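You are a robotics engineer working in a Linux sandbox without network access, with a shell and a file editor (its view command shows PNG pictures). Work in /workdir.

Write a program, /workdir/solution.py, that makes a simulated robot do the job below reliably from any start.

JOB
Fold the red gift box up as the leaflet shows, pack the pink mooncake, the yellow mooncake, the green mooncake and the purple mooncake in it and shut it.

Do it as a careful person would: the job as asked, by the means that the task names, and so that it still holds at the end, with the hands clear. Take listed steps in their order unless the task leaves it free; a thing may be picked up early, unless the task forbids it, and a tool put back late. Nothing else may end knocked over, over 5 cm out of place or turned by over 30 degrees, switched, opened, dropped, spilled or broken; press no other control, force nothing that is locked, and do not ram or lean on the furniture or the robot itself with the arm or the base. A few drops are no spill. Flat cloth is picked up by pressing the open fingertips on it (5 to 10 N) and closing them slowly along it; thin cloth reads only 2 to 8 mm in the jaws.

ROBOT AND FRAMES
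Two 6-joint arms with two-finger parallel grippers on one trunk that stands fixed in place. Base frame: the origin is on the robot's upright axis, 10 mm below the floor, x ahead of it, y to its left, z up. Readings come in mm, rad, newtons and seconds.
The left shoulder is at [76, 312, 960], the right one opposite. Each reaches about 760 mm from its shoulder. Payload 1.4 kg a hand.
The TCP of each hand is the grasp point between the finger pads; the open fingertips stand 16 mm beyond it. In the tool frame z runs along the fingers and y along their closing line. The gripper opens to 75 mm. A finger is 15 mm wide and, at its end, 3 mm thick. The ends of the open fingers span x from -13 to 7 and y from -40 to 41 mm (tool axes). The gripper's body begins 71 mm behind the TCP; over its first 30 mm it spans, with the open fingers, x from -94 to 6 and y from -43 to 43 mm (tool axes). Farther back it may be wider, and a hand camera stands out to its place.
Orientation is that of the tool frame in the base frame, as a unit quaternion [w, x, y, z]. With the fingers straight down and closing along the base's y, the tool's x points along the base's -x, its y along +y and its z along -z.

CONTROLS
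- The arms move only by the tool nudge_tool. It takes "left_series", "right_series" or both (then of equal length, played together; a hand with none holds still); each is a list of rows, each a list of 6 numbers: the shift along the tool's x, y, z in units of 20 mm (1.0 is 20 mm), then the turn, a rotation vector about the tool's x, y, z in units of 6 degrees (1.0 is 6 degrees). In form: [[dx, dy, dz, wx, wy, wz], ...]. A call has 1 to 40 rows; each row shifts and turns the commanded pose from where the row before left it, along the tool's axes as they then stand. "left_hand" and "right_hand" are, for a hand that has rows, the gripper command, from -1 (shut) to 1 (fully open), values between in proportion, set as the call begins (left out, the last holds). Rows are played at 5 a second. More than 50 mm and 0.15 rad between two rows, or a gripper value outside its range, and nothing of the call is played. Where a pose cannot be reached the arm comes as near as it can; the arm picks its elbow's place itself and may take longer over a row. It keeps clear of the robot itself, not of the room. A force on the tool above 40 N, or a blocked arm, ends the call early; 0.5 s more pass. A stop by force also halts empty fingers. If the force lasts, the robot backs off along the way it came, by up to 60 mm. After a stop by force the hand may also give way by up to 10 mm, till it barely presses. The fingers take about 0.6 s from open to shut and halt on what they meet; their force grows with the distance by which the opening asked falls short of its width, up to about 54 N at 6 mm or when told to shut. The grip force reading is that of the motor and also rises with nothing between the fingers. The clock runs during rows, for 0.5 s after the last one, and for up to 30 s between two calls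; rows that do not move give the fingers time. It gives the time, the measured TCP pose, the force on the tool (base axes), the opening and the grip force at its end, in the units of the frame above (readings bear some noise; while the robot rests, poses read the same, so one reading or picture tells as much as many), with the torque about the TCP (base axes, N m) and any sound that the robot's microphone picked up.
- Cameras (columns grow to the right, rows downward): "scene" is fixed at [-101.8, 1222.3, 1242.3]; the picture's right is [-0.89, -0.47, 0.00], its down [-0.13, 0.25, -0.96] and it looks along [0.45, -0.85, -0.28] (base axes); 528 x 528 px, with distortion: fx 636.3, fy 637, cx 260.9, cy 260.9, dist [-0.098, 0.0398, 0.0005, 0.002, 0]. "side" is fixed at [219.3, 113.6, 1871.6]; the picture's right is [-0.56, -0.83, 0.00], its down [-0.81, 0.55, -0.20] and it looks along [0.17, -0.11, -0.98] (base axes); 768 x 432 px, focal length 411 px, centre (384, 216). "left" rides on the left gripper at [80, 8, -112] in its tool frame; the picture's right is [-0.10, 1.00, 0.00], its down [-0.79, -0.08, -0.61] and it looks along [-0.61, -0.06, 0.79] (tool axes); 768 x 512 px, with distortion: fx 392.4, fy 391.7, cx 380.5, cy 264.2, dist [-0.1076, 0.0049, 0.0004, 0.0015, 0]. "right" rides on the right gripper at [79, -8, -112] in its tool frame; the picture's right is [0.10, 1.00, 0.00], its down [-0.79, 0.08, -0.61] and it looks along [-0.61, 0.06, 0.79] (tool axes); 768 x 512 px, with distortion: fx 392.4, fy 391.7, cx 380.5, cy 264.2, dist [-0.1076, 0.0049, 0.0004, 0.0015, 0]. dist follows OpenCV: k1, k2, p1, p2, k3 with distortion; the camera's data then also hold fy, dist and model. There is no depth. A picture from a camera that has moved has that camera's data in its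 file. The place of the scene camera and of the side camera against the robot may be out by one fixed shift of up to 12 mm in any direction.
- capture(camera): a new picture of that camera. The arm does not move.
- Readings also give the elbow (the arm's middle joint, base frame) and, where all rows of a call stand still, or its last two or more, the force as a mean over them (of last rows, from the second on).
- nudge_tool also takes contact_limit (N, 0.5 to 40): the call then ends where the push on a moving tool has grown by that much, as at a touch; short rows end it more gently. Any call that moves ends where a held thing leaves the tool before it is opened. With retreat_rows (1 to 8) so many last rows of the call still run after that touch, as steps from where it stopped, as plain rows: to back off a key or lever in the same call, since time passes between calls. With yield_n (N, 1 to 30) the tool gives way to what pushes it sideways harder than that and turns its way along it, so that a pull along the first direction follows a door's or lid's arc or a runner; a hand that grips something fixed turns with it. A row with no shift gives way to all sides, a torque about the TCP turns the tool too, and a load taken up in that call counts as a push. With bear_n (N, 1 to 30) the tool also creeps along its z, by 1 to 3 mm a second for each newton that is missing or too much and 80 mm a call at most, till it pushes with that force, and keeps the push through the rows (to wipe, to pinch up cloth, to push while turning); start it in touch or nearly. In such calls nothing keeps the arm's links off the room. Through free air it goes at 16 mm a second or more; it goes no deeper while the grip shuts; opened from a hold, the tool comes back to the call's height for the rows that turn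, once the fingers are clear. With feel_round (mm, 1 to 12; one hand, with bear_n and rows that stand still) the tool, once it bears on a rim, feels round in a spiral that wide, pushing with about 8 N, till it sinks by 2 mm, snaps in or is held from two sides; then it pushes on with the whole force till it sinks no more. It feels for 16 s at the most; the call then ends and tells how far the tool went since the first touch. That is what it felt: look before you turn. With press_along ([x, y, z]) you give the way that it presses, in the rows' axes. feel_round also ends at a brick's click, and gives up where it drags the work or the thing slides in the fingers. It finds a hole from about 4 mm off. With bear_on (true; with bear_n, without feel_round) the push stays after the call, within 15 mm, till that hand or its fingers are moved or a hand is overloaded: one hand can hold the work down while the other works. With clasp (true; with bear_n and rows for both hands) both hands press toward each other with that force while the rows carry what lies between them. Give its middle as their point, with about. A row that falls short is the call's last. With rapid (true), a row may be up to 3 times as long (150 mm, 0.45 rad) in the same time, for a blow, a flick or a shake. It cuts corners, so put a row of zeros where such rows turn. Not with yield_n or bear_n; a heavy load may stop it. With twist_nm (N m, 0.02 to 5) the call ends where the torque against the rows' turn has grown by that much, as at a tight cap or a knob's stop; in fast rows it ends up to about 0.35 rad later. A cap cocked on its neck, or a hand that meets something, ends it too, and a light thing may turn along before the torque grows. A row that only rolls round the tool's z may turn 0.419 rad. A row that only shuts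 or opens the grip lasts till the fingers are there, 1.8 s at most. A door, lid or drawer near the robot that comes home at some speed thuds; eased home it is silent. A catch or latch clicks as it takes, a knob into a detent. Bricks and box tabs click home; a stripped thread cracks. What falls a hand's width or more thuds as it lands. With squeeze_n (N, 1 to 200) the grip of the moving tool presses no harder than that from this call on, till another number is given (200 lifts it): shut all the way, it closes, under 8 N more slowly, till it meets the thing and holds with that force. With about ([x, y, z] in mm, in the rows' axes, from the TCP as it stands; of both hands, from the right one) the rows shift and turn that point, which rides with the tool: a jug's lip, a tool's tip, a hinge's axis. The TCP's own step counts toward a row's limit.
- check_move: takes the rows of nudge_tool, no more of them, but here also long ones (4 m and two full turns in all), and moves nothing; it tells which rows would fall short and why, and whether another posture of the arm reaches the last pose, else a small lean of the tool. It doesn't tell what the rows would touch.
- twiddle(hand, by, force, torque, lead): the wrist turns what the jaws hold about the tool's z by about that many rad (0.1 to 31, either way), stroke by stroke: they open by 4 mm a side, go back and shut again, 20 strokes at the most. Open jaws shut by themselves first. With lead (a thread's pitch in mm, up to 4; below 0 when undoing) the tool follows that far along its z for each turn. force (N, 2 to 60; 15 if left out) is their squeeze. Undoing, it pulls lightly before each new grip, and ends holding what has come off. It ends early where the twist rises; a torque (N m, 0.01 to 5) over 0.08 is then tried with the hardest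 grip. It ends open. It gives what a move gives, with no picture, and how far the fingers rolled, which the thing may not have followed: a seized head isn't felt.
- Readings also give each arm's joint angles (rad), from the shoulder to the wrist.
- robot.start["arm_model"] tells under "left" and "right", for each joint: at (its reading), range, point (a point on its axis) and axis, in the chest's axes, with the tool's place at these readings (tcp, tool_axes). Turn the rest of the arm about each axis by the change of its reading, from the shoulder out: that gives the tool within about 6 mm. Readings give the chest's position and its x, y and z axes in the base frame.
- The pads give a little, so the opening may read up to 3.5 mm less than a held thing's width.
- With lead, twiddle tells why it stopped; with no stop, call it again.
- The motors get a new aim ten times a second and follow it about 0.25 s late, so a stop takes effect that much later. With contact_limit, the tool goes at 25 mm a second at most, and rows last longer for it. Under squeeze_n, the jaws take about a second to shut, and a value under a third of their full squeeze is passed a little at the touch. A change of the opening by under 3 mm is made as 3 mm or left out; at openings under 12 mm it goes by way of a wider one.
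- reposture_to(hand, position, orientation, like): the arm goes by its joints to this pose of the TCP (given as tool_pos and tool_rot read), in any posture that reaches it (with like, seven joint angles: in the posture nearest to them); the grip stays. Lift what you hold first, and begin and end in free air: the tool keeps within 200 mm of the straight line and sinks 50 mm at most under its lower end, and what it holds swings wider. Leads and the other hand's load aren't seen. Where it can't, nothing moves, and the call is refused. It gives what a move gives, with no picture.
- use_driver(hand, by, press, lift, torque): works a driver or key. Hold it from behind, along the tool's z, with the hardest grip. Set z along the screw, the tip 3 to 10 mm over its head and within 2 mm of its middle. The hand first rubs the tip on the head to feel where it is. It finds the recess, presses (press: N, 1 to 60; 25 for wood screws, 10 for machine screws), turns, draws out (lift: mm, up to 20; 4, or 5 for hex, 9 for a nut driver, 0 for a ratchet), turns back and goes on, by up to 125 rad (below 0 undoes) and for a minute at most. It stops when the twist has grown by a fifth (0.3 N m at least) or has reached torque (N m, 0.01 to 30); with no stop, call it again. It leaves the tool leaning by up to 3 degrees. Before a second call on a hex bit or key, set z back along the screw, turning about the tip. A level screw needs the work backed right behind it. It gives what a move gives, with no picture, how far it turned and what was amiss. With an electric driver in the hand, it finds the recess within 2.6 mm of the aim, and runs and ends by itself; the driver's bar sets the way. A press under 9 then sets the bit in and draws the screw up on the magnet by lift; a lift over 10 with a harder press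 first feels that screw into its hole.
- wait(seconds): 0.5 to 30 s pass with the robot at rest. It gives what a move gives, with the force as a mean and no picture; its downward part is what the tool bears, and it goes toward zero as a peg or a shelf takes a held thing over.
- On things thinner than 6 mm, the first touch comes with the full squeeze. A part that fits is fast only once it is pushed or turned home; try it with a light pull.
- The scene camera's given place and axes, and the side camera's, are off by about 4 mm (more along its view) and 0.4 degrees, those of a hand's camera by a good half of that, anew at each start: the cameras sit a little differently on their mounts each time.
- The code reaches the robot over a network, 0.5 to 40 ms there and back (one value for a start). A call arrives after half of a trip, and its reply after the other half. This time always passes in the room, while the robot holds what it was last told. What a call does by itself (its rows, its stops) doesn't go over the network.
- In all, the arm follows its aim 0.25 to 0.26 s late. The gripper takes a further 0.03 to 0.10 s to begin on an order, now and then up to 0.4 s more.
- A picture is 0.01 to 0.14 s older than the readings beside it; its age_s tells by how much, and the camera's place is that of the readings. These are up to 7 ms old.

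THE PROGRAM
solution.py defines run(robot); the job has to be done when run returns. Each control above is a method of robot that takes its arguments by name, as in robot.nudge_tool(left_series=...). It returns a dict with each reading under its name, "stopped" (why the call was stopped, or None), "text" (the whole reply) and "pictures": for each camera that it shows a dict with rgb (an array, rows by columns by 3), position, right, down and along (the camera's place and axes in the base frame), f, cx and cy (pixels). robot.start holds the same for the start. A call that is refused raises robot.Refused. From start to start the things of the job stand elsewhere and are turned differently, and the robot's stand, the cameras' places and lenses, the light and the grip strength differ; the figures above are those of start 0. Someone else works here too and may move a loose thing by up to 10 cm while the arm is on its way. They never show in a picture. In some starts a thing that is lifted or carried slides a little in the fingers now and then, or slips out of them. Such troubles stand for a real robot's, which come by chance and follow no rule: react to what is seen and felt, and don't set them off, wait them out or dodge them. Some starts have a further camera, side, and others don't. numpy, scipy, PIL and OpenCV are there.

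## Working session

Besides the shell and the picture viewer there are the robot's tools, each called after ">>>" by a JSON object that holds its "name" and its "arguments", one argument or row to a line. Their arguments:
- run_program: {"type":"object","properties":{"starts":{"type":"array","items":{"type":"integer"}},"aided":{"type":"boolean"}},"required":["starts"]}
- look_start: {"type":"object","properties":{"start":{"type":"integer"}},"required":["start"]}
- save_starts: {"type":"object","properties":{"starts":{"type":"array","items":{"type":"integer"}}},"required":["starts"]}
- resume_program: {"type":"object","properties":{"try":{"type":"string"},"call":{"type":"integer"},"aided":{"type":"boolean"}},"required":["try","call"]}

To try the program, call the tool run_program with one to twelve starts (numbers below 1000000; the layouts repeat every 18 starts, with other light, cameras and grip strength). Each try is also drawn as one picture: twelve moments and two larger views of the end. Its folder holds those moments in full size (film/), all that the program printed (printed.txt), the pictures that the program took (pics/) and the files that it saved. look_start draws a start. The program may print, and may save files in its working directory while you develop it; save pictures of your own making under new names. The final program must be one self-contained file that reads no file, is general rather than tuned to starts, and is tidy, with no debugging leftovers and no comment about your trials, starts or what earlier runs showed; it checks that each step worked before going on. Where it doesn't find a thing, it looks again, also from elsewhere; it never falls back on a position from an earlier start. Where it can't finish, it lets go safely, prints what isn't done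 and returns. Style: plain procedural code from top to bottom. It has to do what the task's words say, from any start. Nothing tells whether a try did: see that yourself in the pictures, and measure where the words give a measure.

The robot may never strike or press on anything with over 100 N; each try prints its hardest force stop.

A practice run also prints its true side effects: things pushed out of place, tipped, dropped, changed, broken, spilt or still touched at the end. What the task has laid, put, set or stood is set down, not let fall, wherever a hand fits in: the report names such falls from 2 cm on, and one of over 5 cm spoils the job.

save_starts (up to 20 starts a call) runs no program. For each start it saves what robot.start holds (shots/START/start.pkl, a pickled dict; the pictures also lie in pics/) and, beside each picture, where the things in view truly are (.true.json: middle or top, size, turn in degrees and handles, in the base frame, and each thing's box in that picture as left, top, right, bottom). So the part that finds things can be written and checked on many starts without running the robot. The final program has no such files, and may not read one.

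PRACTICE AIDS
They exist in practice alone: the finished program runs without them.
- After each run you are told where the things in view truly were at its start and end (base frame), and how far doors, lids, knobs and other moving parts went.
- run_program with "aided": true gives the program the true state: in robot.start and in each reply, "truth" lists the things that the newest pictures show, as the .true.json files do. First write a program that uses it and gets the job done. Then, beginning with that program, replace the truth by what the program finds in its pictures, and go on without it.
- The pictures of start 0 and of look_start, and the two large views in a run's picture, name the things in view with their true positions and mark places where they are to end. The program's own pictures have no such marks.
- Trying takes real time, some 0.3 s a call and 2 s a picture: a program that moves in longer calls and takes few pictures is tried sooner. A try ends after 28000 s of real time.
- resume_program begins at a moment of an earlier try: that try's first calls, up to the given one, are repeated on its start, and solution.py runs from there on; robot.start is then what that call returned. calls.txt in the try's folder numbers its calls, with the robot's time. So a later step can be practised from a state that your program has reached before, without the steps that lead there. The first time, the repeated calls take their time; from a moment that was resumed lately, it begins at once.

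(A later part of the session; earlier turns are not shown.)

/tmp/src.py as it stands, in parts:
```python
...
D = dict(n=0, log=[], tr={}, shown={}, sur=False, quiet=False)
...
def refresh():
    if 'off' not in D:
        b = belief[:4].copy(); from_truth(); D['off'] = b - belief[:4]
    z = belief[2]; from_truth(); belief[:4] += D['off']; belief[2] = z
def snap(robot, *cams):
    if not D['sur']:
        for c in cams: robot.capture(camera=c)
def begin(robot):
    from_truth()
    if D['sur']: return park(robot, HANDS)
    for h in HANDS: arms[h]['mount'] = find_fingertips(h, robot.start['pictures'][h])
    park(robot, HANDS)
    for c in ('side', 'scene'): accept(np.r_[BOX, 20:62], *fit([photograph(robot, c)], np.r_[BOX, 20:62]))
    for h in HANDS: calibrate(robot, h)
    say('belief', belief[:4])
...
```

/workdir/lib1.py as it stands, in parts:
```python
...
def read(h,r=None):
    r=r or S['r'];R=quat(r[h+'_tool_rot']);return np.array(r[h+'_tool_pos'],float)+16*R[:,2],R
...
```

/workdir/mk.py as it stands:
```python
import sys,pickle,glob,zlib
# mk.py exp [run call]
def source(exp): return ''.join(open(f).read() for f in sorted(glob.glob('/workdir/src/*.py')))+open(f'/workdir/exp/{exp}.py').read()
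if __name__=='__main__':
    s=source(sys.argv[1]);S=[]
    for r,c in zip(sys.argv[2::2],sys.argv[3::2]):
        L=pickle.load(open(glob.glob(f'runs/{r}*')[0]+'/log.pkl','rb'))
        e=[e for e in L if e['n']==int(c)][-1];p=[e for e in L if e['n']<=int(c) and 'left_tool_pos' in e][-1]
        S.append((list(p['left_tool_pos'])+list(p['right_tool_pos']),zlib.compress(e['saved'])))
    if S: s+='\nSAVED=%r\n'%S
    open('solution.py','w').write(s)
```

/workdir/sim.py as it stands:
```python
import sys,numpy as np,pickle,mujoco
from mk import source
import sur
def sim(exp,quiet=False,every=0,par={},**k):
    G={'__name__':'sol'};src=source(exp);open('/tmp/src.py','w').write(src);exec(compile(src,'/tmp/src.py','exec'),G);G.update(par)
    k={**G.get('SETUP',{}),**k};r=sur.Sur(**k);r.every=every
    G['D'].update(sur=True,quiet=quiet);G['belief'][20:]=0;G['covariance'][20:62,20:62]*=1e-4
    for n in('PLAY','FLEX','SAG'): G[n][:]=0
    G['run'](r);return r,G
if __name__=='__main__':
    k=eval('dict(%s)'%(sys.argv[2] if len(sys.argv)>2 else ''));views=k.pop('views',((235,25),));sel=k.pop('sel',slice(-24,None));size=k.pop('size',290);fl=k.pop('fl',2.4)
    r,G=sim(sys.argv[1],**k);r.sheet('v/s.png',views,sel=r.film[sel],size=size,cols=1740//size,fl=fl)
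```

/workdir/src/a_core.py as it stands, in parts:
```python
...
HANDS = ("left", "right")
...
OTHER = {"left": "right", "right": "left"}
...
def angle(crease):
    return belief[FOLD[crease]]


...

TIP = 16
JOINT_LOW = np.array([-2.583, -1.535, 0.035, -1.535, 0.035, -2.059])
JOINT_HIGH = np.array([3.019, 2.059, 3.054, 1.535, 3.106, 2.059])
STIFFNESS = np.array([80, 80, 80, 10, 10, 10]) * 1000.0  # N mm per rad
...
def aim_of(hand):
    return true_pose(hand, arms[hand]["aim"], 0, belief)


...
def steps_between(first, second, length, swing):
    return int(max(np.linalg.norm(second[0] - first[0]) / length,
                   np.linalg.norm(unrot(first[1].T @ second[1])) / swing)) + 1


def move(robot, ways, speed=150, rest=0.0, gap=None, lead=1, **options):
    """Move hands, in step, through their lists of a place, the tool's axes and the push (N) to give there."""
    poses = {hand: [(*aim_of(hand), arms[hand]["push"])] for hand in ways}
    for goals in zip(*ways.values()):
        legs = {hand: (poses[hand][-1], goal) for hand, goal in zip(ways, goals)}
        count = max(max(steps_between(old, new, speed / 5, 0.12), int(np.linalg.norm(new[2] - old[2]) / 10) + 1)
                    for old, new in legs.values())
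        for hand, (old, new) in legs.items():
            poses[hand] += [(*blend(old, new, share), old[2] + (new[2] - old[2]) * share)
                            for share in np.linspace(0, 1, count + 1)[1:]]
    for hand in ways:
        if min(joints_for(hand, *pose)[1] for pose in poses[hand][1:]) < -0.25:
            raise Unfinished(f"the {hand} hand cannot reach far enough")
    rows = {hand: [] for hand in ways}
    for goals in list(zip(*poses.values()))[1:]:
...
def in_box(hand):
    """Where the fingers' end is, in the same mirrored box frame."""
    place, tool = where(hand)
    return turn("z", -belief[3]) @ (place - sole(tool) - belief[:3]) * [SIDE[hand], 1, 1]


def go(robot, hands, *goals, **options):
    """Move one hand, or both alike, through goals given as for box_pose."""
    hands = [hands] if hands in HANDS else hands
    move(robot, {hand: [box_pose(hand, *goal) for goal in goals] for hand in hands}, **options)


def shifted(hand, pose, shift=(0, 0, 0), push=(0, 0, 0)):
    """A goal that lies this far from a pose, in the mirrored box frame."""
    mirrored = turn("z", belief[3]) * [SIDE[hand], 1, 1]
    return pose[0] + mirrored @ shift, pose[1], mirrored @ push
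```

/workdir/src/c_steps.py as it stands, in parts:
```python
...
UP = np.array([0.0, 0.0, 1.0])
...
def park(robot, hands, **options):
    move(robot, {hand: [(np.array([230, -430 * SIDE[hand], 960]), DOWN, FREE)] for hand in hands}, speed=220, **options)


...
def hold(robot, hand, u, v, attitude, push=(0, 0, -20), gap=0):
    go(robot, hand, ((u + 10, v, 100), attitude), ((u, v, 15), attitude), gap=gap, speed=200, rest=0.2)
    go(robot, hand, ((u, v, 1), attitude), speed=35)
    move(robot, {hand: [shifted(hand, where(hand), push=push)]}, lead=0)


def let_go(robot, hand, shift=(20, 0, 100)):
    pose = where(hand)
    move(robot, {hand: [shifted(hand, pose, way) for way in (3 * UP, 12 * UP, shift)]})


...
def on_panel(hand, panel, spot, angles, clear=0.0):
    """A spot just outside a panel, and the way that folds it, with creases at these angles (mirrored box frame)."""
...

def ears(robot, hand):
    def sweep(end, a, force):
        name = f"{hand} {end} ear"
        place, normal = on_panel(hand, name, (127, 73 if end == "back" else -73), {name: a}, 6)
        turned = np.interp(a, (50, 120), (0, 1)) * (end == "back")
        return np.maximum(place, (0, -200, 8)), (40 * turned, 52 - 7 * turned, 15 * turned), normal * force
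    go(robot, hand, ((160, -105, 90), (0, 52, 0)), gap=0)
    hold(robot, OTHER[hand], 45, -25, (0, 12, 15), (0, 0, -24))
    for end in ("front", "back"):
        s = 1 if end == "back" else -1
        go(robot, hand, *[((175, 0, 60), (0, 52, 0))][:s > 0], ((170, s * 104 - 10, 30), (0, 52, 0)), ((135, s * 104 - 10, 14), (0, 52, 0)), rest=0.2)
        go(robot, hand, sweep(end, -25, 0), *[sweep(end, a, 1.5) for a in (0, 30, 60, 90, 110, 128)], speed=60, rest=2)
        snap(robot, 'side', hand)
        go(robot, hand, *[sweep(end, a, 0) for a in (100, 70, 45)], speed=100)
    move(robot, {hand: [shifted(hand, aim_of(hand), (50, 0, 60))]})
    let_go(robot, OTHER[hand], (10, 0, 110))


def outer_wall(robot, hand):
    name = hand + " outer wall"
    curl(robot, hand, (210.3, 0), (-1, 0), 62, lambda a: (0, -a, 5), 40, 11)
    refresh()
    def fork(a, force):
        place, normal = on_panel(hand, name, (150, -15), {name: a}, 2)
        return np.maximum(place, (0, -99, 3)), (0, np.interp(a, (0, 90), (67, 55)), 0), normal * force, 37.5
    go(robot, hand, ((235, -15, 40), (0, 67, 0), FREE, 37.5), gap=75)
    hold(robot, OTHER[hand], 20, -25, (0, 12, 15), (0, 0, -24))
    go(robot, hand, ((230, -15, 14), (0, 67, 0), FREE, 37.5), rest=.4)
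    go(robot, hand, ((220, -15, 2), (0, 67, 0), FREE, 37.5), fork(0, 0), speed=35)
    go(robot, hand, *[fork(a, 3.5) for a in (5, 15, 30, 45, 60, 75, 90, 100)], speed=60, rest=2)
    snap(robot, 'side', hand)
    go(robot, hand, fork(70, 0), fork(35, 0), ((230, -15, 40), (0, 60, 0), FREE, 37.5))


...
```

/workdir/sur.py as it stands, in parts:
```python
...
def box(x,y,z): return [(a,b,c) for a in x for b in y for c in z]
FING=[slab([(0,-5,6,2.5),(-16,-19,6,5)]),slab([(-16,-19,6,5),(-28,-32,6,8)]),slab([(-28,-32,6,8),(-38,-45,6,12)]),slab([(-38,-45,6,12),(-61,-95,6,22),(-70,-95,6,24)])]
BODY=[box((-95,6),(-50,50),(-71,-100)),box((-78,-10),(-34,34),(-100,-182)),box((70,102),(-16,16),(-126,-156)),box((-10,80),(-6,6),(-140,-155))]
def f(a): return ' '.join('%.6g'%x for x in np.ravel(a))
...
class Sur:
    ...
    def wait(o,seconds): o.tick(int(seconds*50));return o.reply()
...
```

```bash
cd /workdir && python3 - <<'E'
s=open('src/c_steps.py').read()
a=s.index('def ears(');b=s.index('def outer_wall(')
s=s[:a]+'''def set_wall(robot, hand, end):
    """Bend the front or back wall far inward and press its crease, so that it springs back to upright."""
    name, s = end + " wall", 1 if end == "back" else -1
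    def face(a, force, down=0, u=55):
        place, normal = on_panel(hand, name, (u, 104 * s), {name: a}, 5)
        attitude = (0, np.interp(a, (95, 135), (52, 25)), np.interp(a, (60, 100), (-22, 0))) if s > 0 else (
            90, 30, np.interp(a, (80, 140), (22, 5)))
        return place, attitude, normal * force - down * UP
    start = angle(name) - 15
    away = face(start, 0)[0] + ([90, 12, 40] if s > 0 else [20, -25, 50]), face(start, 0)[1]
    go(robot, hand, (away[0] + [50, 0, 50], away[1]), away, gap=0)
    hold(robot, OTHER[hand], 170, 0, (90, 35, 0), (0, 0, -24), 75)
    go(robot, hand, face(start, 0), rest=0.2)
    go(robot, hand, face(100, 1.5), face(120, 2.5, 1), face(135, 3, 3), face(140, 3, 7), speed=60)
    first = in_box(hand)[2]
    for down in np.arange(10, 23, 2):
        go(robot, hand, face(132 + down, 3, down), rest=0.2)
        if in_box(hand)[2] < first - 6:
            break
    robot.wait(seconds=5)
    go(robot, hand, face(140, 3, 3), *[face(a, 0) for a in (125, 100, 70)], away, speed=100)
    let_go(robot, OTHER[hand], (30, 0, 100))


def ears(robot, hand):
    def sweep(end, a, force):
        name = f"{hand} {end} ear"
        place, normal = on_panel(hand, name, (127, 80 if end == "back" else -80), {name: a}, 6)
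        return place, (0, 52, np.interp(a, (50, 120), (0, 12)) * (end == "back")), normal * force
    go(robot, hand, ((230, -60, 90), (0, 52, 0)), gap=0)
    hold(robot, OTHER[hand], 35, -8, (90, 35, 0), (0, 0, -24), 55)
    for end in ("front", "back"):
        s = 1 if end == "back" else -1
        go(robot, hand, ((190, 0, 50), (0, 52, 0)), ((175, s * 98 - 8, 30), (0, 52, 0)), ((135, s * 98 - 8, 18), (0, 52, 0)), rest=0.2)
        go(robot, hand, *[sweep(end, a, 1.2) for a in (0, 30, 60, 90, 110, 126)], speed=60, rest=2)
        go(robot, hand, *[sweep(end, a, 0) for a in (100, 70, 45)], speed=100)
    move(robot, {hand: [shifted(hand, aim_of(hand), (60, 0, 40))]})
    let_go(robot, OTHER[hand], (30, -10, 110))


'''+s[b:]
open('src/c_steps.py','w').write(s)
E
cat > exp/h2.py <<'E'
SETUP=dict(pose=(392,0,-83),ang={'front wall':76,'back wall':68,'left lid wing':18})
def main(robot):
    if D['sur']: begin(robot)
    D['split']=('set_wall',)
    for h,e in (('left','back'),('right','front')):
        refresh();set_wall(robot,h,e);park(robot,HANDS);snap(robot,'side');D['split']=()
    for h in ('right','left'):
        refresh();ears(robot,h);park(robot,HANDS);snap(robot,'side')
    snap(robot,'scene')
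E
python3 sim.py h2 | cut -c1-150
```

```text
1 park l(447 -108 220)e(-1 -1 1)F(0 -1 0) r(407 -213 220)e(-1 0 0)F(0 0 0) BW=67 FW=76 LLW=18 RGB=392,0,741/-83 
1 move l(447 -108 220)e(-1 -1 1)F(0 -1 0)LIM-0.45  
UNFINISHED the left hand cannot reach far enough
END t=1 BW=67 FW=76 LLW=18 RGB=392,0,741/-83
```

```bash
cd /workdir && python3 - <<'E'
s=open('src/c_steps.py').read()
s=s.replace("(0, np.interp(a, (95, 135), (52, 25)), np.interp(a, (60, 100), (-22, 0)))","(0, np.interp(a, (95, 135), (62, 25)), 0)")
s=s.replace("([90, 12, 40] if s > 0","([90, 25, 10] if s > 0").replace("(away[0] + [50, 0, 50], away[1])","(away[0] + [50, -30 * s, 50], away[1])")
s=s.replace("    go(robot, hand, face(start, 0), rest=0.2)","    go(robot, hand, (face(start, 0)[0] + [0, 25 * (s > 0), 0], away[1]), rest=0.2)")
open('src/c_steps.py','w').write(s)
E
python3 sim.py h2 | cut -c1-150
```

```text
1 park l(447 -108 220)e(-1 -1 1)F(0 -1 0) r(407 -213 220)e(-1 0 0)F(0 0 0) BW=67 FW=76 LLW=18 RGB=392,0,741/-83 
2 move l(195 88 90)e(1 -1 -1)F(0 0 0)  
3 move l(145 118 40)e(1 -1 0)F(0 1 0)  
4 hold r(170 0 15)e(1 -3 -2)F(0 -1 0)  
5 hold r(170 0 1)e(1 -3 3)F(2 -1 3)  Rf0~RIW
6 hold r(171 -3 4)e(2 1 -1)F(1 -5 29)  Rf0~RIW
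7 set_wal l(55 118 30)e(1 -1 -1)F(1 1 0) RGB=395,-3,741/-83 Rf0~RIW
8 move l(55 62 42)e(2 6 -1)F(2 2 2) BW=80 L=3 LLW=22 RGB=385,-10,742/-80 Rf0~RIW Lbody0~LLW Lf1~BW Lf2~BW Lf1~LBE Lf2~LBE
9 move l(55 48 38)e(5 -12 -8)F(1 1 1) BW=78 LLW=18 RGB=361,-27,741/-71 Lbody0~LLW Rf0~RIW Lf1~BW Lf1~L Lf1~LLW Rf0~table Lbody0~L
10 move l(55 39 33)e(13 -19 -19)F(0 -1 0) RGB=351,-36,741/-67 Lbody0~L Rf0~RIW Rf0~table
11 move l(55 37 31)e(22 -22 -25)F(1 0 0) BW=75 RGB=346,-40,741/-65 Rf0~RIW Lbody0~L Rf0~RWT
12 set_wal l(55 36 30)e(28 -23 -30)F(0 1 0)  Lbody0~L Rf0~RWT Rf0~RIW
13 set_wal l(55 35 29)e(29 -23 -30)F(0 1 9)  Lbody0~L Rf0~RWT Rf0~RIW Lf0~table
15 move l(55 37 31)e(21 -19 -25)F(0 1 0) BW=73 L=1 RGB=346,-40,747/-65t2 ROW=2 Lf0~table Lbody0~L Rf0~RWT Rf0~RIW
16 move l(55 45 37)e(1 0 0)F(0 1 0) BW=70 RGB=346,-40,741/-65 ROW=0 Lbody0~L Rf0~RWT Rf0~RIW
17 move l(55 62 42)e(1 -1 -2)F(0 -1 0) BW=67 Rf0~RWT Rf0~RIW Lbody0~L
18 move l(55 82 37)e(0 -1 -1)F(1 0 0) L=-1 Rf0~RIW Rf0~RWT
19 move l(145 118 40)e(0 1 -1)F(1 -1 0)  Rf0~RWT Rf0~RIW
20 let_go r(218 0 103)e(0 2 1)F(0 0 1)  Rf0~RWT Rf0~RIW
21 park l(447 -108 220)e(-1 1 0)F(0 0 0) r(407 -213 220)e(0 1 1)F(0 0 -1)  
22 set_wal r(75 -113 84)e(-1 -2 0)F(-1 -1 0)  
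23 hold l(170 0 15)e(1 0 -1)F(0 0 1)  
24 hold l(170 0 1)e(3 -1 1)F(5 -1 13)  Lf0~LIW
25 hold l(173 -1 2)e(0 0 0)F(-2 0 18)  Lf0~LIW
26 set_wal r(55 -88 34)e(0 0 0)F(0 0 0)  Lf0~LIW
27 set_wal r(55 -37 31)e(0 -20 -4)F(0 -5 1) FW=104 RGB=349,-40,741/-64 Lf0~LIW Rf0~FW Rf1~FW Rf2~FW Rf3~FW
28 set_wal r(55 -36 30)e(2 -20 -3)F(1 -3 7)  Rf2~FW Lf0~LIW Rf0~FW Rf1~FW Rf3~FW
29 set_wal r(55 -35 29)e(5 -21 -2)F(0 -4 7)  Rf2~FW Lf0~LIW Rf0~FW Rf1~FW Rf3~FW
30 set_wal r(55 -34 28)e(8 -21 -1)F(0 -4 8)  Rf0~FW Rf1~FW Rf2~FW Rf3~FW Lf0~LIW
31 set_wal r(55 -33 27)e(11 -16 -1)F(11 -6 49) FW=100 RGB=355,-37,741/-62 Rf0~FW Rf1~FW Rf2~FW Lf0~LIW Rf3~FW Rf2~RFE
32 set_wal r(55 -32 26)e(13 -8 0)F(2 -3 -1) RFE=3 RGB=362,-34,741/-61 Rf0~FW Rf2~FW Lf0~LIW Rf1~FW Rf2~RFE Rf3~FW
33 set_wal r(55 -31 24)e(16 2 1)F(-2 -6 32) FW=96 RFE=-1 RGB=370,-29,741/-58 Rf0~FW Rf2~FW Rf2~RFE Lf0~LIW Rf1~FW Rf3~FW
34 set_wal r(55 -30 23)e(19 10 1)F(-1 -3 5) FW=94 LOW=-2 RGB=377,-26,742/-56 Rf0~FW Rf1~FW Rf2~FW Rf3~FW Rf2~RFE Lf0~LIW
36 set_wal r(75 -113 84)e(1 2 1)F(-1 0 0) FW=76 LOW=0 RGB=386,-22,741/-54 Rf0~table Rf3~FW Lf0~LIW
37 let_go l(211 0 101)e(-2 1 1)F(1 0 0)  Lf0~LIW
38 park l(476 94 220)e(0 1 -1)F(-1 0 0) r(303 -271 220)e(1 1 0)F(0 0 0)  
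38 ears r(236 -367 220)e(1 1 0)F(1 0 0)LIM-0.56  
UNFINISHED the right hand cannot reach far enough
END t=69 BW=67 FW=76 LLW=18 RGB=386,-22,741/-54
```

```bash
cd /workdir && python3 - <<'E'
s=open('src/c_steps.py').read()
a=s.index('def set_wall(');b=s.index('def ears(')
s=s[:a]+'''def press_crease(robot, hand, face):
    """Press a wall that is bent far inward until its ears give a little, so that it springs back to upright."""
    go(robot, hand, face(140, 3, 6), rest=0.2, speed=60)
    first = in_box(hand)[2]
    for down in np.arange(10, 23, 2):
        go(robot, hand, face(132 + down, 3, down), rest=0.2)
        if in_box(hand)[2] < first - 6:
            break
    robot.wait(seconds=5)


def set_back(robot, hand):
    name = "back wall"
    def face(a, force, down=0, v=104, u=50):
        place, normal = on_panel(hand, name, (u, v), {name: a}, 5)
        return place, (0, np.interp(a, (100, 140), (68, 42)), 0), normal * force - down * UP
    start = angle(name) - 10
    go(robot, hand, face(90, 0, 0, 180, 190), face(start, 0, 0, 180, 160), gap=0)
    hold(robot, OTHER[hand], 135, -18, (25, 50, 0), (0, 0, -24))
    go(robot, hand, face(start, 0, 0, 180), face(90, 1.5, 0, 180), face(112, 2, 0, 178), speed=100)
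    go(robot, hand, face(114, 1.5, 3, 170), face(125, 2, 4, 130), face(135, 2, 5, 110), speed=60)
    press_crease(robot, hand, face)
    go(robot, hand, face(138, 2, 3), face(115, 0, 0, 125), face(95, 0, 0, 150), face(75, 0, 0, 170), face(75, 0, 0, 180, 170), speed=100)
    let_go(robot, OTHER[hand], (60, 0, 120))


def set_front(robot, hand):
    name = "front wall"
    def face(a, force, down=0):
        place, normal = on_panel(hand, name, (50, -104), {name: a}, 4)
        return place, (90, 32, np.interp(a, (80, 140), (22, 10))), normal * force - down * UP
    away = (75, -115, 90), (90, 32, 22)
    go(robot, hand, away, gap=0)
    hold(robot, OTHER[hand], 45, 17, (90, 40, 0), (0, 0, -24), 20)
    go(robot, hand, face(angle(name) - 18, 0), rest=0.2)
    go(robot, hand, face(100, 1.5), face(120, 3, 1), face(135, 3, 3), speed=60)
    press_crease(robot, hand, face)
    go(robot, hand, face(138, 2, 3), *[face(a, 0) for a in (120, 95, 65)], away, speed=100)
    let_go(robot, OTHER[hand], (80, -10, 100))


'''+s[b:]
s=s.replace("hold(robot, OTHER[hand], 35, -8, (90, 35, 0), (0, 0, -24), 55)","hold(robot, OTHER[hand], 30, -5, (90, 35, 0), (0, 0, -24), 40)")
open('src/c_steps.py','w').write(s)
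s=open('sur.py').read()
s=s.replace("box((-95,6),(-50,50),(-71,-100))","box((-95,6),(-45,45),(-71,-100))").replace("fmu=.8","fmu=1.")
open('sur.py','w').write(s)
E
cat > exp/h2.py <<'E'
SETUP=dict(pose=(392,0,-83),ang={'front wall':76,'back wall':68,'left lid wing':18})
def main(robot):
    if D['sur']: begin(robot)
    D['split']=('set_back',)
    for h,f in (('left',set_back),('right',set_front)):
        refresh();f(robot,h);park(robot,HANDS);snap(robot,'side');D['split']=()
    for h in ('right','left'):
        refresh();ears(robot,h);park(robot,HANDS);snap(robot,'side')
    snap(robot,'scene')
E
python3 sim.py h2 | cut -c1-150 | grep -v "park\|hold"
```

```text
2 move l(190 69 117)e(1 -1 -1)F(0 0 0)  
3 move l(160 131 96)e(0 -1 -1)F(0 1 0)  
7 move l(50 131 96)e(1 -1 -1)F(1 1 0) RGB=393,-13,741/-81 Rf0~ROW
8 move l(50 69 117)e(1 1 0)F(1 2 2) BW=83 L=4 RGB=389,-15,744/-79t1 ROW=2 Rf0~ROW Lbody0~LLW Lf1~L Lf1~LLW Lf0~L Lf0~LLW
9 move l(50 26 109)e(3 5 3)F(3 2 3) BW=97 L=7 RGB=383,-14,741/-77 ROW=0 Lf0~L Rf0~ROW
10 move l(50 25 100)e(2 4 -2)F(0 2 -1)  Lf0~L Rf0~ROW
11 move l(50 30 58)e(8 7 -12)F(1 2 2) BW=86 L=2 RGB=370,-15,741/-72 Lf0~L Rf0~ROW Lf0~BW Lbody0~LLW
12 move l(50 35 37)e(15 -3 -18)F(2 4 4) L=4 Lf0~BW Lbody0~LLW Rf0~ROW Lbody0~L
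13 press_c l(50 37 31)e(20 -6 -16)F(9 2 10)  Rf0~ROW Lf0~BW Lbody0~LLW Lbody0~L
14 press_c l(50 36 30)e(25 -12 -31)F(8 1 9) BW=84 L=2 RGB=364,-15,742/-70 Lf0~BW Lbody0~L Lbody0~LLW Rf0~ROW Lf0~table
16 move l(50 38 32)e(21 -18 -27)F(9 -1 4) BW=69 L=0 RGB=352,-32,742/-61 Lf0~table Rf0~ROW Lbody0~LLW Lbody0~L
17 move l(50 43 59)e(1 -2 -4)F(0 -1 0) RGB=353,-35,741/-60 Rf0~ROW Lbody0~L Lbody0~LLW
18 move l(50 61 87)e(0 -1 -2)F(1 0 0) BW=67 Rf0~ROW Lbody0~LLW
19 move l(50 96 102)e(0 0 -1)F(1 -1 0) RGB=356,-38,741/-60 Rf0~ROW
20 move l(170 99 112)e(0 1 -1)F(0 0 -1) RGB=359,-41,741/-59 Rf0~ROW
21 let_go r(231 0 122)e(0 2 2)F(0 0 -1)  Rf0~ROW
23 set_fro r(75 -115 90)e(0 -2 -2)F(0 0 -1)  
27 set_fro r(50 -89 33)e(-1 -2 -1)F(1 -1 -1) RGB=358,-38,741/-59 
28 set_fro r(50 -39 32)e(0 -17 3)F(3 -6 11) FW=106 Rf0~FW
29 press_c r(50 -36 30)e(0 -24 -3)F(1 -1 0) FW=99 Rf0~FW Rf2~FW Rf1~FW Rf3~FW
30 press_c r(50 -35 29)e(4 -25 -2)F(-1 -4 8)  Rf2~FW Rf0~FW Rf1~FW Rf3~FW
31 press_c r(50 -34 28)e(9 -24 -2)F(1 0 27) RGB=361,-36,741/-58 Rf0~FW Rf1~FW Rf2~FW Rf3~FW
32 press_c r(50 -33 27)e(13 -21 -1)F(2 -10 47) FW=97 RFE=-2 Rf0~FW Rf2~FW Rf1~FW Rf3~FW Rf2~RFE
33 press_c r(50 -32 26)e(16 -19 -1)F(1 -11 84) RFE=2 RGB=366,-35,741/-57 Rf0~FW Rf2~FW Rf2~RFE Rf1~FW Rf3~FW
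34 press_c r(50 -31 25)e(18 -16 0)F(0 -4 7) RGB=370,-35,741/-57 Rf0~FW Rf2~FW Rf2~RFE Rf1~FW Rf3~FW
35 press_c r(50 -31 24)e(19 -17 0)F(8 -11 41) RGB=373,-35,741/-58 Rf0~FW Rf2~FW Rf3~FW Rf2~RFE Rf1~FW
36 press_c r(50 -30 22)e(25 -17 0)F(3 -9 58) RFE=0 Rf0~FW Rf2~FW Rf3~FW Rf2~RFE Rf1~FW Rf1~RFE Rf3~RFE
38 set_fro r(75 -115 90)e(1 2 1)F(1 0 0) FW=76 RFE=4 RGB=378,-35,741/-57 Rf0~FW Rf1~FW Rf2~FW Rf2~RFE Rf3~RFE Rf3~FW
39 let_go l(142 9 102)e(-2 1 1)F(1 0 0)g20.0/0  
40 ears r(251 -339 220)e(1 1 0)F(1 0 0)LIM-0.56  
UNFINISHED the right hand cannot reach far enough
END t=71 BW=67 FW=76 L=-1 LLW=18 RFE=4 RGB=378,-35,741/-57
```

```bash
cd /workdir && sed -i "s/refresh();ears(robot,h)/D['split']=('ears',)*(h=='right');refresh();ears(robot,h)/" exp/h2.py && python3 mk.py h2 034 130
```

```text
(no output)
```

>>> {"name": "resume_program", "arguments": {
  "try": "034_start2",
  "call": 130,
  "aided": true
}}

```text
start 2: the program ran to its end; ended at 266 s after 28 calls; force stops 1, the hardest at 64 N; side effects: giftbox is still touched; giftbox right front ear is still touched; picture: runs/038_start2/film.png
truly, at the start (base frame, mm): red gift box middle [308.0, 19.0, 747.0], turned -83.0 degrees; pink mooncake middle [507.0, -232.0, 758.0], turned -104.0 degrees; red gift box inside top [312.0, 19.0, 749.0], turned -83.0 degrees; yellow mooncake middle [612.0, -121.0, 758.0], turned -147.0 degrees; green mooncake middle [393.0, 332.0, 758.0], turned -173.0 degrees; purple mooncake middle [520.0, 343.0, 758.0], turned 131.0 degrees; red gift box right wall top middle [326.0, -130.0, 747.0], turned to 0.0 degrees (shut 90.0, open 0.0); red gift box right outer wall middle [322.0, -98.0, 747.0], turned to 0.0 degrees (shut 90.0, open 0.0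); red gift box right inner wall middle [330.0, -161.0, 747.0], turned to 0.0 degrees (shut 90.0, open 0.0); red gift box left inner wall middle [285.0, 199.0, 747.0], turned to 0.0 degrees (shut 90.0, open 0.0); red gift box left wall top middle [289.0, 168.0, 747.0], turned to 0.0 degrees (shut 90.0, open 0.0); red gift box right front ear middle [231.0, -105.0, 747.0], turned to -0.0 degrees (shut 90.0, open 0.0); red gift box left back ear middle [385.0, 143.0, 747.0], turned to 0.0 degrees (shut 90.0, open 0.0); red gift box left outer wall middle [293.0, 136.0, 747.0], turned to 0.0 degrees (shut 90.0, open 0.0); red gift box right back ear middle [413.0, -82.0, 747.0], turned to 0.0 degrees (shut 90.0, open 0.0); red gift box front wall middle [216.0, 7.0, 747.0], turned to 0.0 degrees (shut 90.0, open 0.0)
truly, at the end (base frame, mm): red gift box middle [381.0, -11.0, 747.0], turned -96.0 degrees; pink mooncake middle [507.0, -232.0, 758.0], turned -104.0 degrees; red gift box inside top [385.0, -11.0, 749.0], turned -96.0 degrees; yellow mooncake middle [612.0, -121.0, 758.0], turned -147.0 degrees; green mooncake middle [393.0, 332.0, 758.0], turned -173.0 degrees; purple mooncake middle [520.0, 343.0, 758.0], turned 131.0 degrees; red gift box right front ear middle [303.0, -116.0, 775.0], turned to -1.2 degrees (shut 90.0, open 0.0); red gift box left outer wall middle [394.0, 106.0, 748.0], turned to 0.8 degrees (shut 90.0, open 0.0); red gift box left back ear middle [478.0, 93.0, 766.0], turned to -4.4 degrees (shut 90.0, open 0.0); red gift box left wall top middle [398.0, 138.0, 748.0], turned to -0.1 degrees (shut 90.0, open 0.0); red gift box left front ear middle [329.0, 109.0, 775.0], turned to -0.6 degrees (shut 90.0, open 0.0); red gift box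 back wall middle [465.0, -20.0, 768.0], turned to 45.9 degrees (shut 90.0, open 0.0); red gift box front wall middle [316.0, -4.0, 776.0], turned to 87.1 degrees (shut 90.0, open 0.0); red gift box right outer wall middle [368.0, -128.0, 748.0], turned to 0.4 degrees (shut 90.0, open 0.0); red gift box left lid wing middle [478.0, 76.0, 851.0], turned to 20.9 degrees (shut 90.0, open 0.0); red gift box left inner wall middle [401.0, 170.0, 749.0], turned to -0.1 degrees (shut 90.0, open 0.0)
truly, parts that move: red gift box right wall top turns from 90 (shut) to 0 (open) degrees: 0 at the start, 0 to 0.9 on the way, 0.9 at the end; red gift box right outer wall turns from 90 (shut) to 0 (open) degrees: 0 at the start, -0.1 to 0.4 on the way, 0.4 at the end; red gift box right inner wall turns from 90 (shut) to 0 (open) degrees: 0 at the start, 0 to 0 on the way, -0 at the end; red gift box left inner wall turns from 90 (shut) to 0 (open) degrees: 0 at the start, -0.1 to 0 on the way, -0.1 at the end; red gift box left wall top turns from 90 (shut) to 0 (open) degrees: 0 at the start, -0.1 to 0.1 on the way, -0.1 at the end; red gift box right front ear turns from 90 (shut) to 0 (open) degrees: -0 at the start, -1.2 to -0 on the way, -1.2 at the end; red gift box left back ear turns from 90 (shut) to 0 (open) degrees: 0 at the start, -42.2 to 0.7 on the way, -4.4 at the end; red gift box left outer wall turns from 90 (shut) to 0 (open) degrees: 0 at the start, 0 to 1.9 on the way, 0.8 at the end
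```

```bash
cd /workdir && ./o - "hold|let_go" | cut -c1-110
```

```text
== runs/038_start2
131 move l(190 69 117)e(4 -7 -6)F(-1 -2 0) BW=68 FW=79 GM=393,332,758/-173 L=6 LLW=18 PM=507,-232,758/-104 PM=
132 move l(160 130 97)e(2 -1 1)F(-1 -3 0)  
136 move l(50 130 97)e(2 -6 -1)F(0 -1 2)  
137 move l(50 69 117)e(1 -9 -6)F(1 3 -2) BW=92 
138 move l(50 26 109)e(1 -9 -4)F(-1 2 -1) BW=113 
139 move l(50 25 100)e(4 -9 -9)F(0 -2 2) BW=118 L=8 
140 move l(50 30 58)e(7 -10 -11)F(0 -1 3) BW=136 
141 move l(50 35 37)e(5 -7 -2)F(2 -1 8) BW=138 LBE=-3 RBE=-4 
142 press_c l(50 36 31)e(5 -11 2)F(4 -1 11) BW=141 LBE=-7 RBE=-7 
143 press_c l(50 35 30)e(6 -13 -1)F(3 2 17) BW=143 LBE=-13 RBE=-13 
144 press_c l(50 34 29)e(6 -14 -2)F(3 1 17) BW=146 LBE=-19 RBE=-19 
146 move l(50 37 32)e(6 -18 -7)F(3 -3 5) BW=150 L=4 LBE=-42 LLW=16 RBE=-42 
147 move l(50 43 59)e(5 2 -8)F(0 1 0) BW=116 LBE=-18 RBE=-18 
148 move l(50 61 87)e(2 1 -4)F(0 -2 2) BW=94 
149 move l(50 96 102)e(0 4 3)F(1 -2 2) BW=90 
150 move l(170 99 112)e(1 3 -2)F(-1 -2 1) FW=76 
152 park l(444 -106 214)e(-4 0 1)F(0 1 1) r(409 -215 214)e(-3 3 1)F(0 0 0)  
154 set_fro r(75 -115 90)e(6 -7 -6)F(-1 1 1)  
158 set_fro r(72 -101 55)e(0 0 0)F(0 1 1) FW=87 
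UNFINISHED stopped in row 4 (right hand): the force on the tool passed its limit at 64 N (the readings are fro
END t=266 BW=46 FW=87 GM=393,332,758/-173 L=53 LBE=-4 LFE=-1 LLW=21 LOW=1 PM=507,-232,758/-104 PM=520,343,758/
```

```bash
cd /workdir && ./o - xxx | sed -n '21,30p' | cut -c1-220
```

```text
151 let_go r(199 -19 114)e(0 4 -2)F(0 0 0)  
152 park l(444 -106 214)e(-4 0 1)F(0 1 1) r(409 -215 214)e(-3 3 1)F(0 0 0)  
154 set_fro r(75 -115 90)e(6 -7 -6)F(-1 1 1)  
155 hold l(45 17 15)e(-7 15 10)F(1 0 4)g20.0/0 BW=42 L=97 LBE=0 LLW=37 LOW=2 RGB=392,-13,778/-96t26 
156 hold l(45 17 1)e(-8 16 14)F(1 0 6)g20.0/0 BW=22 L=107 RGB=388,-13,767/-96t15 
157 hold l(37 32 15)e(16 -17 -19)F(-3 2 16)g19.6/0 BW=45 L=53 LBE=-4 LLW=21 RGB=381,-11,747/-96 
158 set_fro r(72 -101 55)e(0 0 0)F(0 1 1) FW=87 
UNFINISHED stopped in row 4 (right hand): the force on the tool passed its limit at 64 N (the readings are from after the stop); the commanded pose is now the measured one
END t=266 BW=46 FW=87 GM=393,332,758/-173 L=53 LBE=-4 LFE=-1 LLW=21 LOW=1 PM=507,-232,758/-104 PM=520,343,758/131 RBE=-18 RFE=-1 RGB=381,-11,747/-96 RWT=1 TF=1 YM=612,-121,758/-147
```

View /workdir/runs/038_start2/film.png

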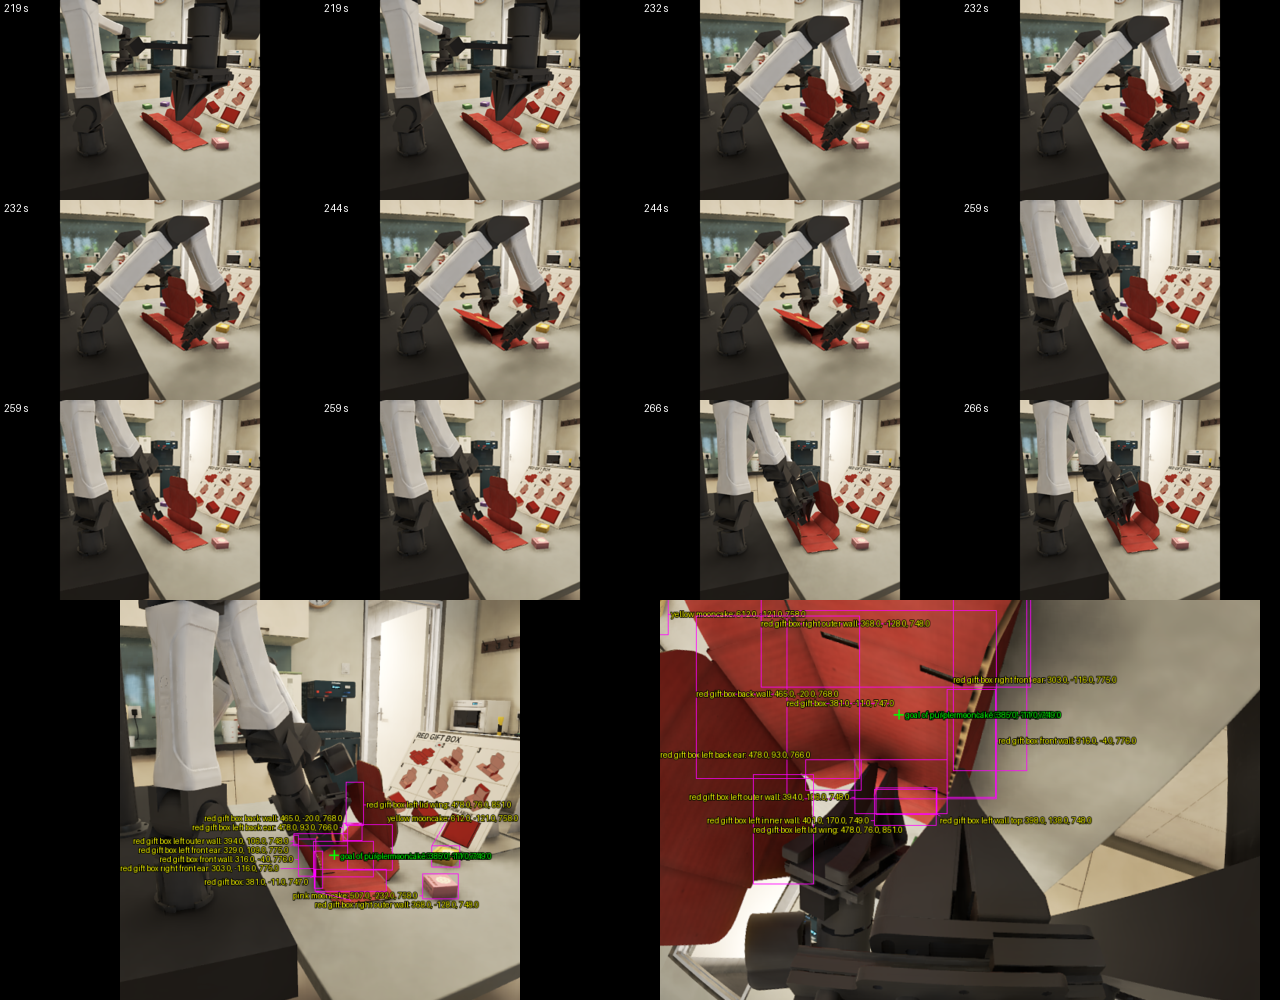

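```bash
cd /workdir
python3 - <<'E'
s=open('src/a_core.py').read()
s=s.replace('''        count = max(max(steps_between(old, new, speed / 5, 0.12), int(np.linalg.norm(new[2] - old[2]) / 10) + 1)
                    for old, new in legs.values())''','''        count = max(max(steps_between(old, new, speed / 5, 0.12), int(np.linalg.norm(new[2] - old[2]) / 10) + 1,
                        int((old[0][2] - new[0][2]) / (SINKING / 5)) + 1) for old, new in legs.values())''')
s=s.replace("TIP = 16\n","TIP = 16\nSINKING = 80  # mm a second at most\n")
open('src/a_core.py','w').write(s)
s=open('src/c_steps.py').read()
s=s.replace("hold(robot, OTHER[hand], 30, -5, (90, 35, 0), (0, 0, -24), 40)","hold(robot, OTHER[hand], 20, -20, (0, 0, 22), (0, 0, -24), 40)")
s=s.replace("go(robot, hand, ((u + 10, v, 100), attitude), ((u, v, 15), attitude), gap=gap","go(robot, hand, ((u + 20, v - 30, 110), attitude), ((u, v - 15, 65), attitude), ((u, v, 15), attitude), gap=gap")
s=s.replace("let_go(robot, OTHER[hand], (30, -10, 110))","let_go(robot, OTHER[hand], (10, -30, 110))")
open('src/c_steps.py','w').write(s)
E
cat > exp/h2.py <<'E'
SETUP=dict(pose=(392,0,-83),ang={'front wall':90,'back wall':90,'lid':5,'left lid wing':18})
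def main(robot):
    if D['sur']: begin(robot)
    else:
      for h,f in (('right',set_front),('left',set_back)):
        refresh();f(robot,h);park(robot,HANDS);snap(robot,'side')
    for h in ('right','left'):
        D['split']=('ears',)*(h=='left');refresh();ears(robot,h);park(robot,HANDS);snap(robot,'side')
    snap(robot,'scene')
E
python3 sim.py h2 | cut -c1-150
```

```text
1 park l(447 -108 220)e(-1 -1 1)F(0 -1 0) r(407 -213 220)e(-1 0 0)F(0 0 0) BW=90 FW=90 L=5 LLW=18 RGB=392,0,741/-83 
2 ears r(230 -60 90)e(1 0 -1)F(1 1 1)  
3 hold l(20 -20 15)e(1 -1 -1)F(0 1 0)g40.0/0  
4 hold l(20 -20 1)e(2 -2 1)F(1 1 2)g39.9/0  
5 hold l(22 -22 2)e(0 0 0)F(1 -1 27)g40.0/0  
6 ears r(135 -106 18)e(1 -2 -1)F(0 0 0)  
7 ears r(65 -27 17)e(18 6 -3)F(10 -2 4) FW=93 RFE=97 Rf1~RFE Rf0~RFE Rf3~RBE Rbody0~RLW
8 ears r(119 -39 17)e(0 -1 0)F(0 -1 0) FW=90 RFE=51 Rf0~RFE Rbody0~RLW Rf3~RBE
9 ears r(135 90 18)e(0 0 0)F(0 0 -1)  
10 ears r(65 27 17)e(16 9 -4)F(8 0 3) RBE=96 RGB=392,4,741/-81 Rf0~RBE Rbody0~RLW
11 ears r(119 39 17)e(0 2 -1)F(0 0 1) RBE=51 Rbody0~RLW Rf0~RBE
12 ears r(179 39 57)e(0 2 2)F(0 -1 0)  
13 let_go l(34 -52 112)e(-1 1 1)F(-1 0 0)g40.0/0  
14 park l(447 -108 220)e(0 1 -1)F(0 -1 0)g40.0/0 r(407 -213 220)e(-2 0 0)F(0 0 0)  
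15 ears l(230 -60 90)e(1 -2 0)F(0 0 1)  
16 hold r(20 -20 15)e(-1 1 0)F(0 -1 0)g40.0/0  
17 hold r(20 -20 1)e(1 -2 2)F(1 -2 4)g39.9/0  
18 hold r(21 -22 3)e(0 0 0)F(1 0 33)g40.0/0  
19 move l(190 0 50)e(1 -1 0)F(1 -1 0)  
20 move l(175 -106 30)e(-2 19 6)F(7 15 8)  Ttrunk~left body2
21 move l(135 -106 18)e(-2 10 3)F(0 0 0)  Ttrunk~left body2
22 move l(127 -70 17)e(1 3 0)F(0 -1 -1) FW=93 LFE=22 Ttrunk~left body2 Lf1~LFE
23 move l(124 -48 17)e(0 3 -1)F(1 -1 1) LFE=38 Lf1~LFE Lf0~LFE
24 move l(111 -31 17)e(0 -2 -1)F(1 0 1) LFE=57 Lf0~LFE
25 move l(91 -22 17)e(1 -3 -1)F(1 0 -1) LFE=84 Lf0~LFE
26 move l(77 -23 17)e(9 6 -3)F(2 0 1) LBE=-6 LFE=91 Lf0~LFE Lf3~LBE
27 move l(65 -27 17)e(16 19 -6)F(13 0 7) BW=87 L=3 LBE=-8 LFE=96 LLW=20 Lf3~LBE Lf0~LFE Lbody0~LLW
28 move l(84 -22 17)e(3 8 -2)F(2 1 -1) BW=90 FW=87 L=5 LBE=-3 LFE=89 LLW=18 Lf0~LFE Lbody0~LLW Lf3~LBE
29 move l(105 -27 17)e(1 3 -1)F(1 0 0) FW=90 LBE=0 LFE=67 Lf0~LFE Lf3~LBE
30 move l(119 -39 17)e(0 1 1)F(0 0 0) LFE=52 Lf0~LFE
31 move l(190 0 50)e(-1 2 0)F(1 0 0)  
32 move l(175 90 30)e(0 0 -1)F(0 0 0)  
33 move l(135 90 18)e(0 -1 -1)F(0 0 0)  
34 move l(127 70 17)e(1 -4 0)F(0 0 0) LBE=4 RGB=390,2,741/-82 Lf0~LBE
35 move l(124 48 17)e(1 0 1)F(1 0 0) BW=94 LBE=24 Lf0~LBE
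36 move l(111 31 17)e(1 -2 1)F(1 1 1) LBE=55 Lf0~LBE
37 move l(91 22 17)e(0 -3 1)F(3 -1 1) BW=92 LBE=84 Lf0~LBE
38 move l(77 23 17)e(6 -1 0)F(6 -1 3) BW=89 LBE=95 LLW=24 Lf0~LBE Lbody0~LLW
39 move l(65 27 17)e(7 3 1)F(10 -3 5) BW=82 LBE=110 LLW=42 Lbody0~LLW Lf0~LBE
40 move l(84 22 17)e(3 4 -2)F(2 0 0) BW=90 LBE=87 LLW=22 Lbody0~LLW Lf0~LBE
41 move l(105 27 17)e(0 2 0)F(0 2 0) LBE=62 Lf0~LBE
42 move l(119 39 17)e(-1 1 -1)F(0 0 -1) LBE=58 Lf0~LBE
43 ears l(179 39 57)e(-1 2 0)F(0 0 -1)  
44 let_go r(33 -56 113)e(-1 2 2)F(0 -1 0)g40.0/0  
45 park l(447 -89 220)e(-1 1 0)F(0 0 0) r(401 -232 220)e(0 2 0)F(1 0 0)g40.0/0  
END t=75 BW=90 FW=90 L=5 LBE=58 LFE=52 LLW=22 RBE=51 RFE=51 RGB=389,1,741/-82
```

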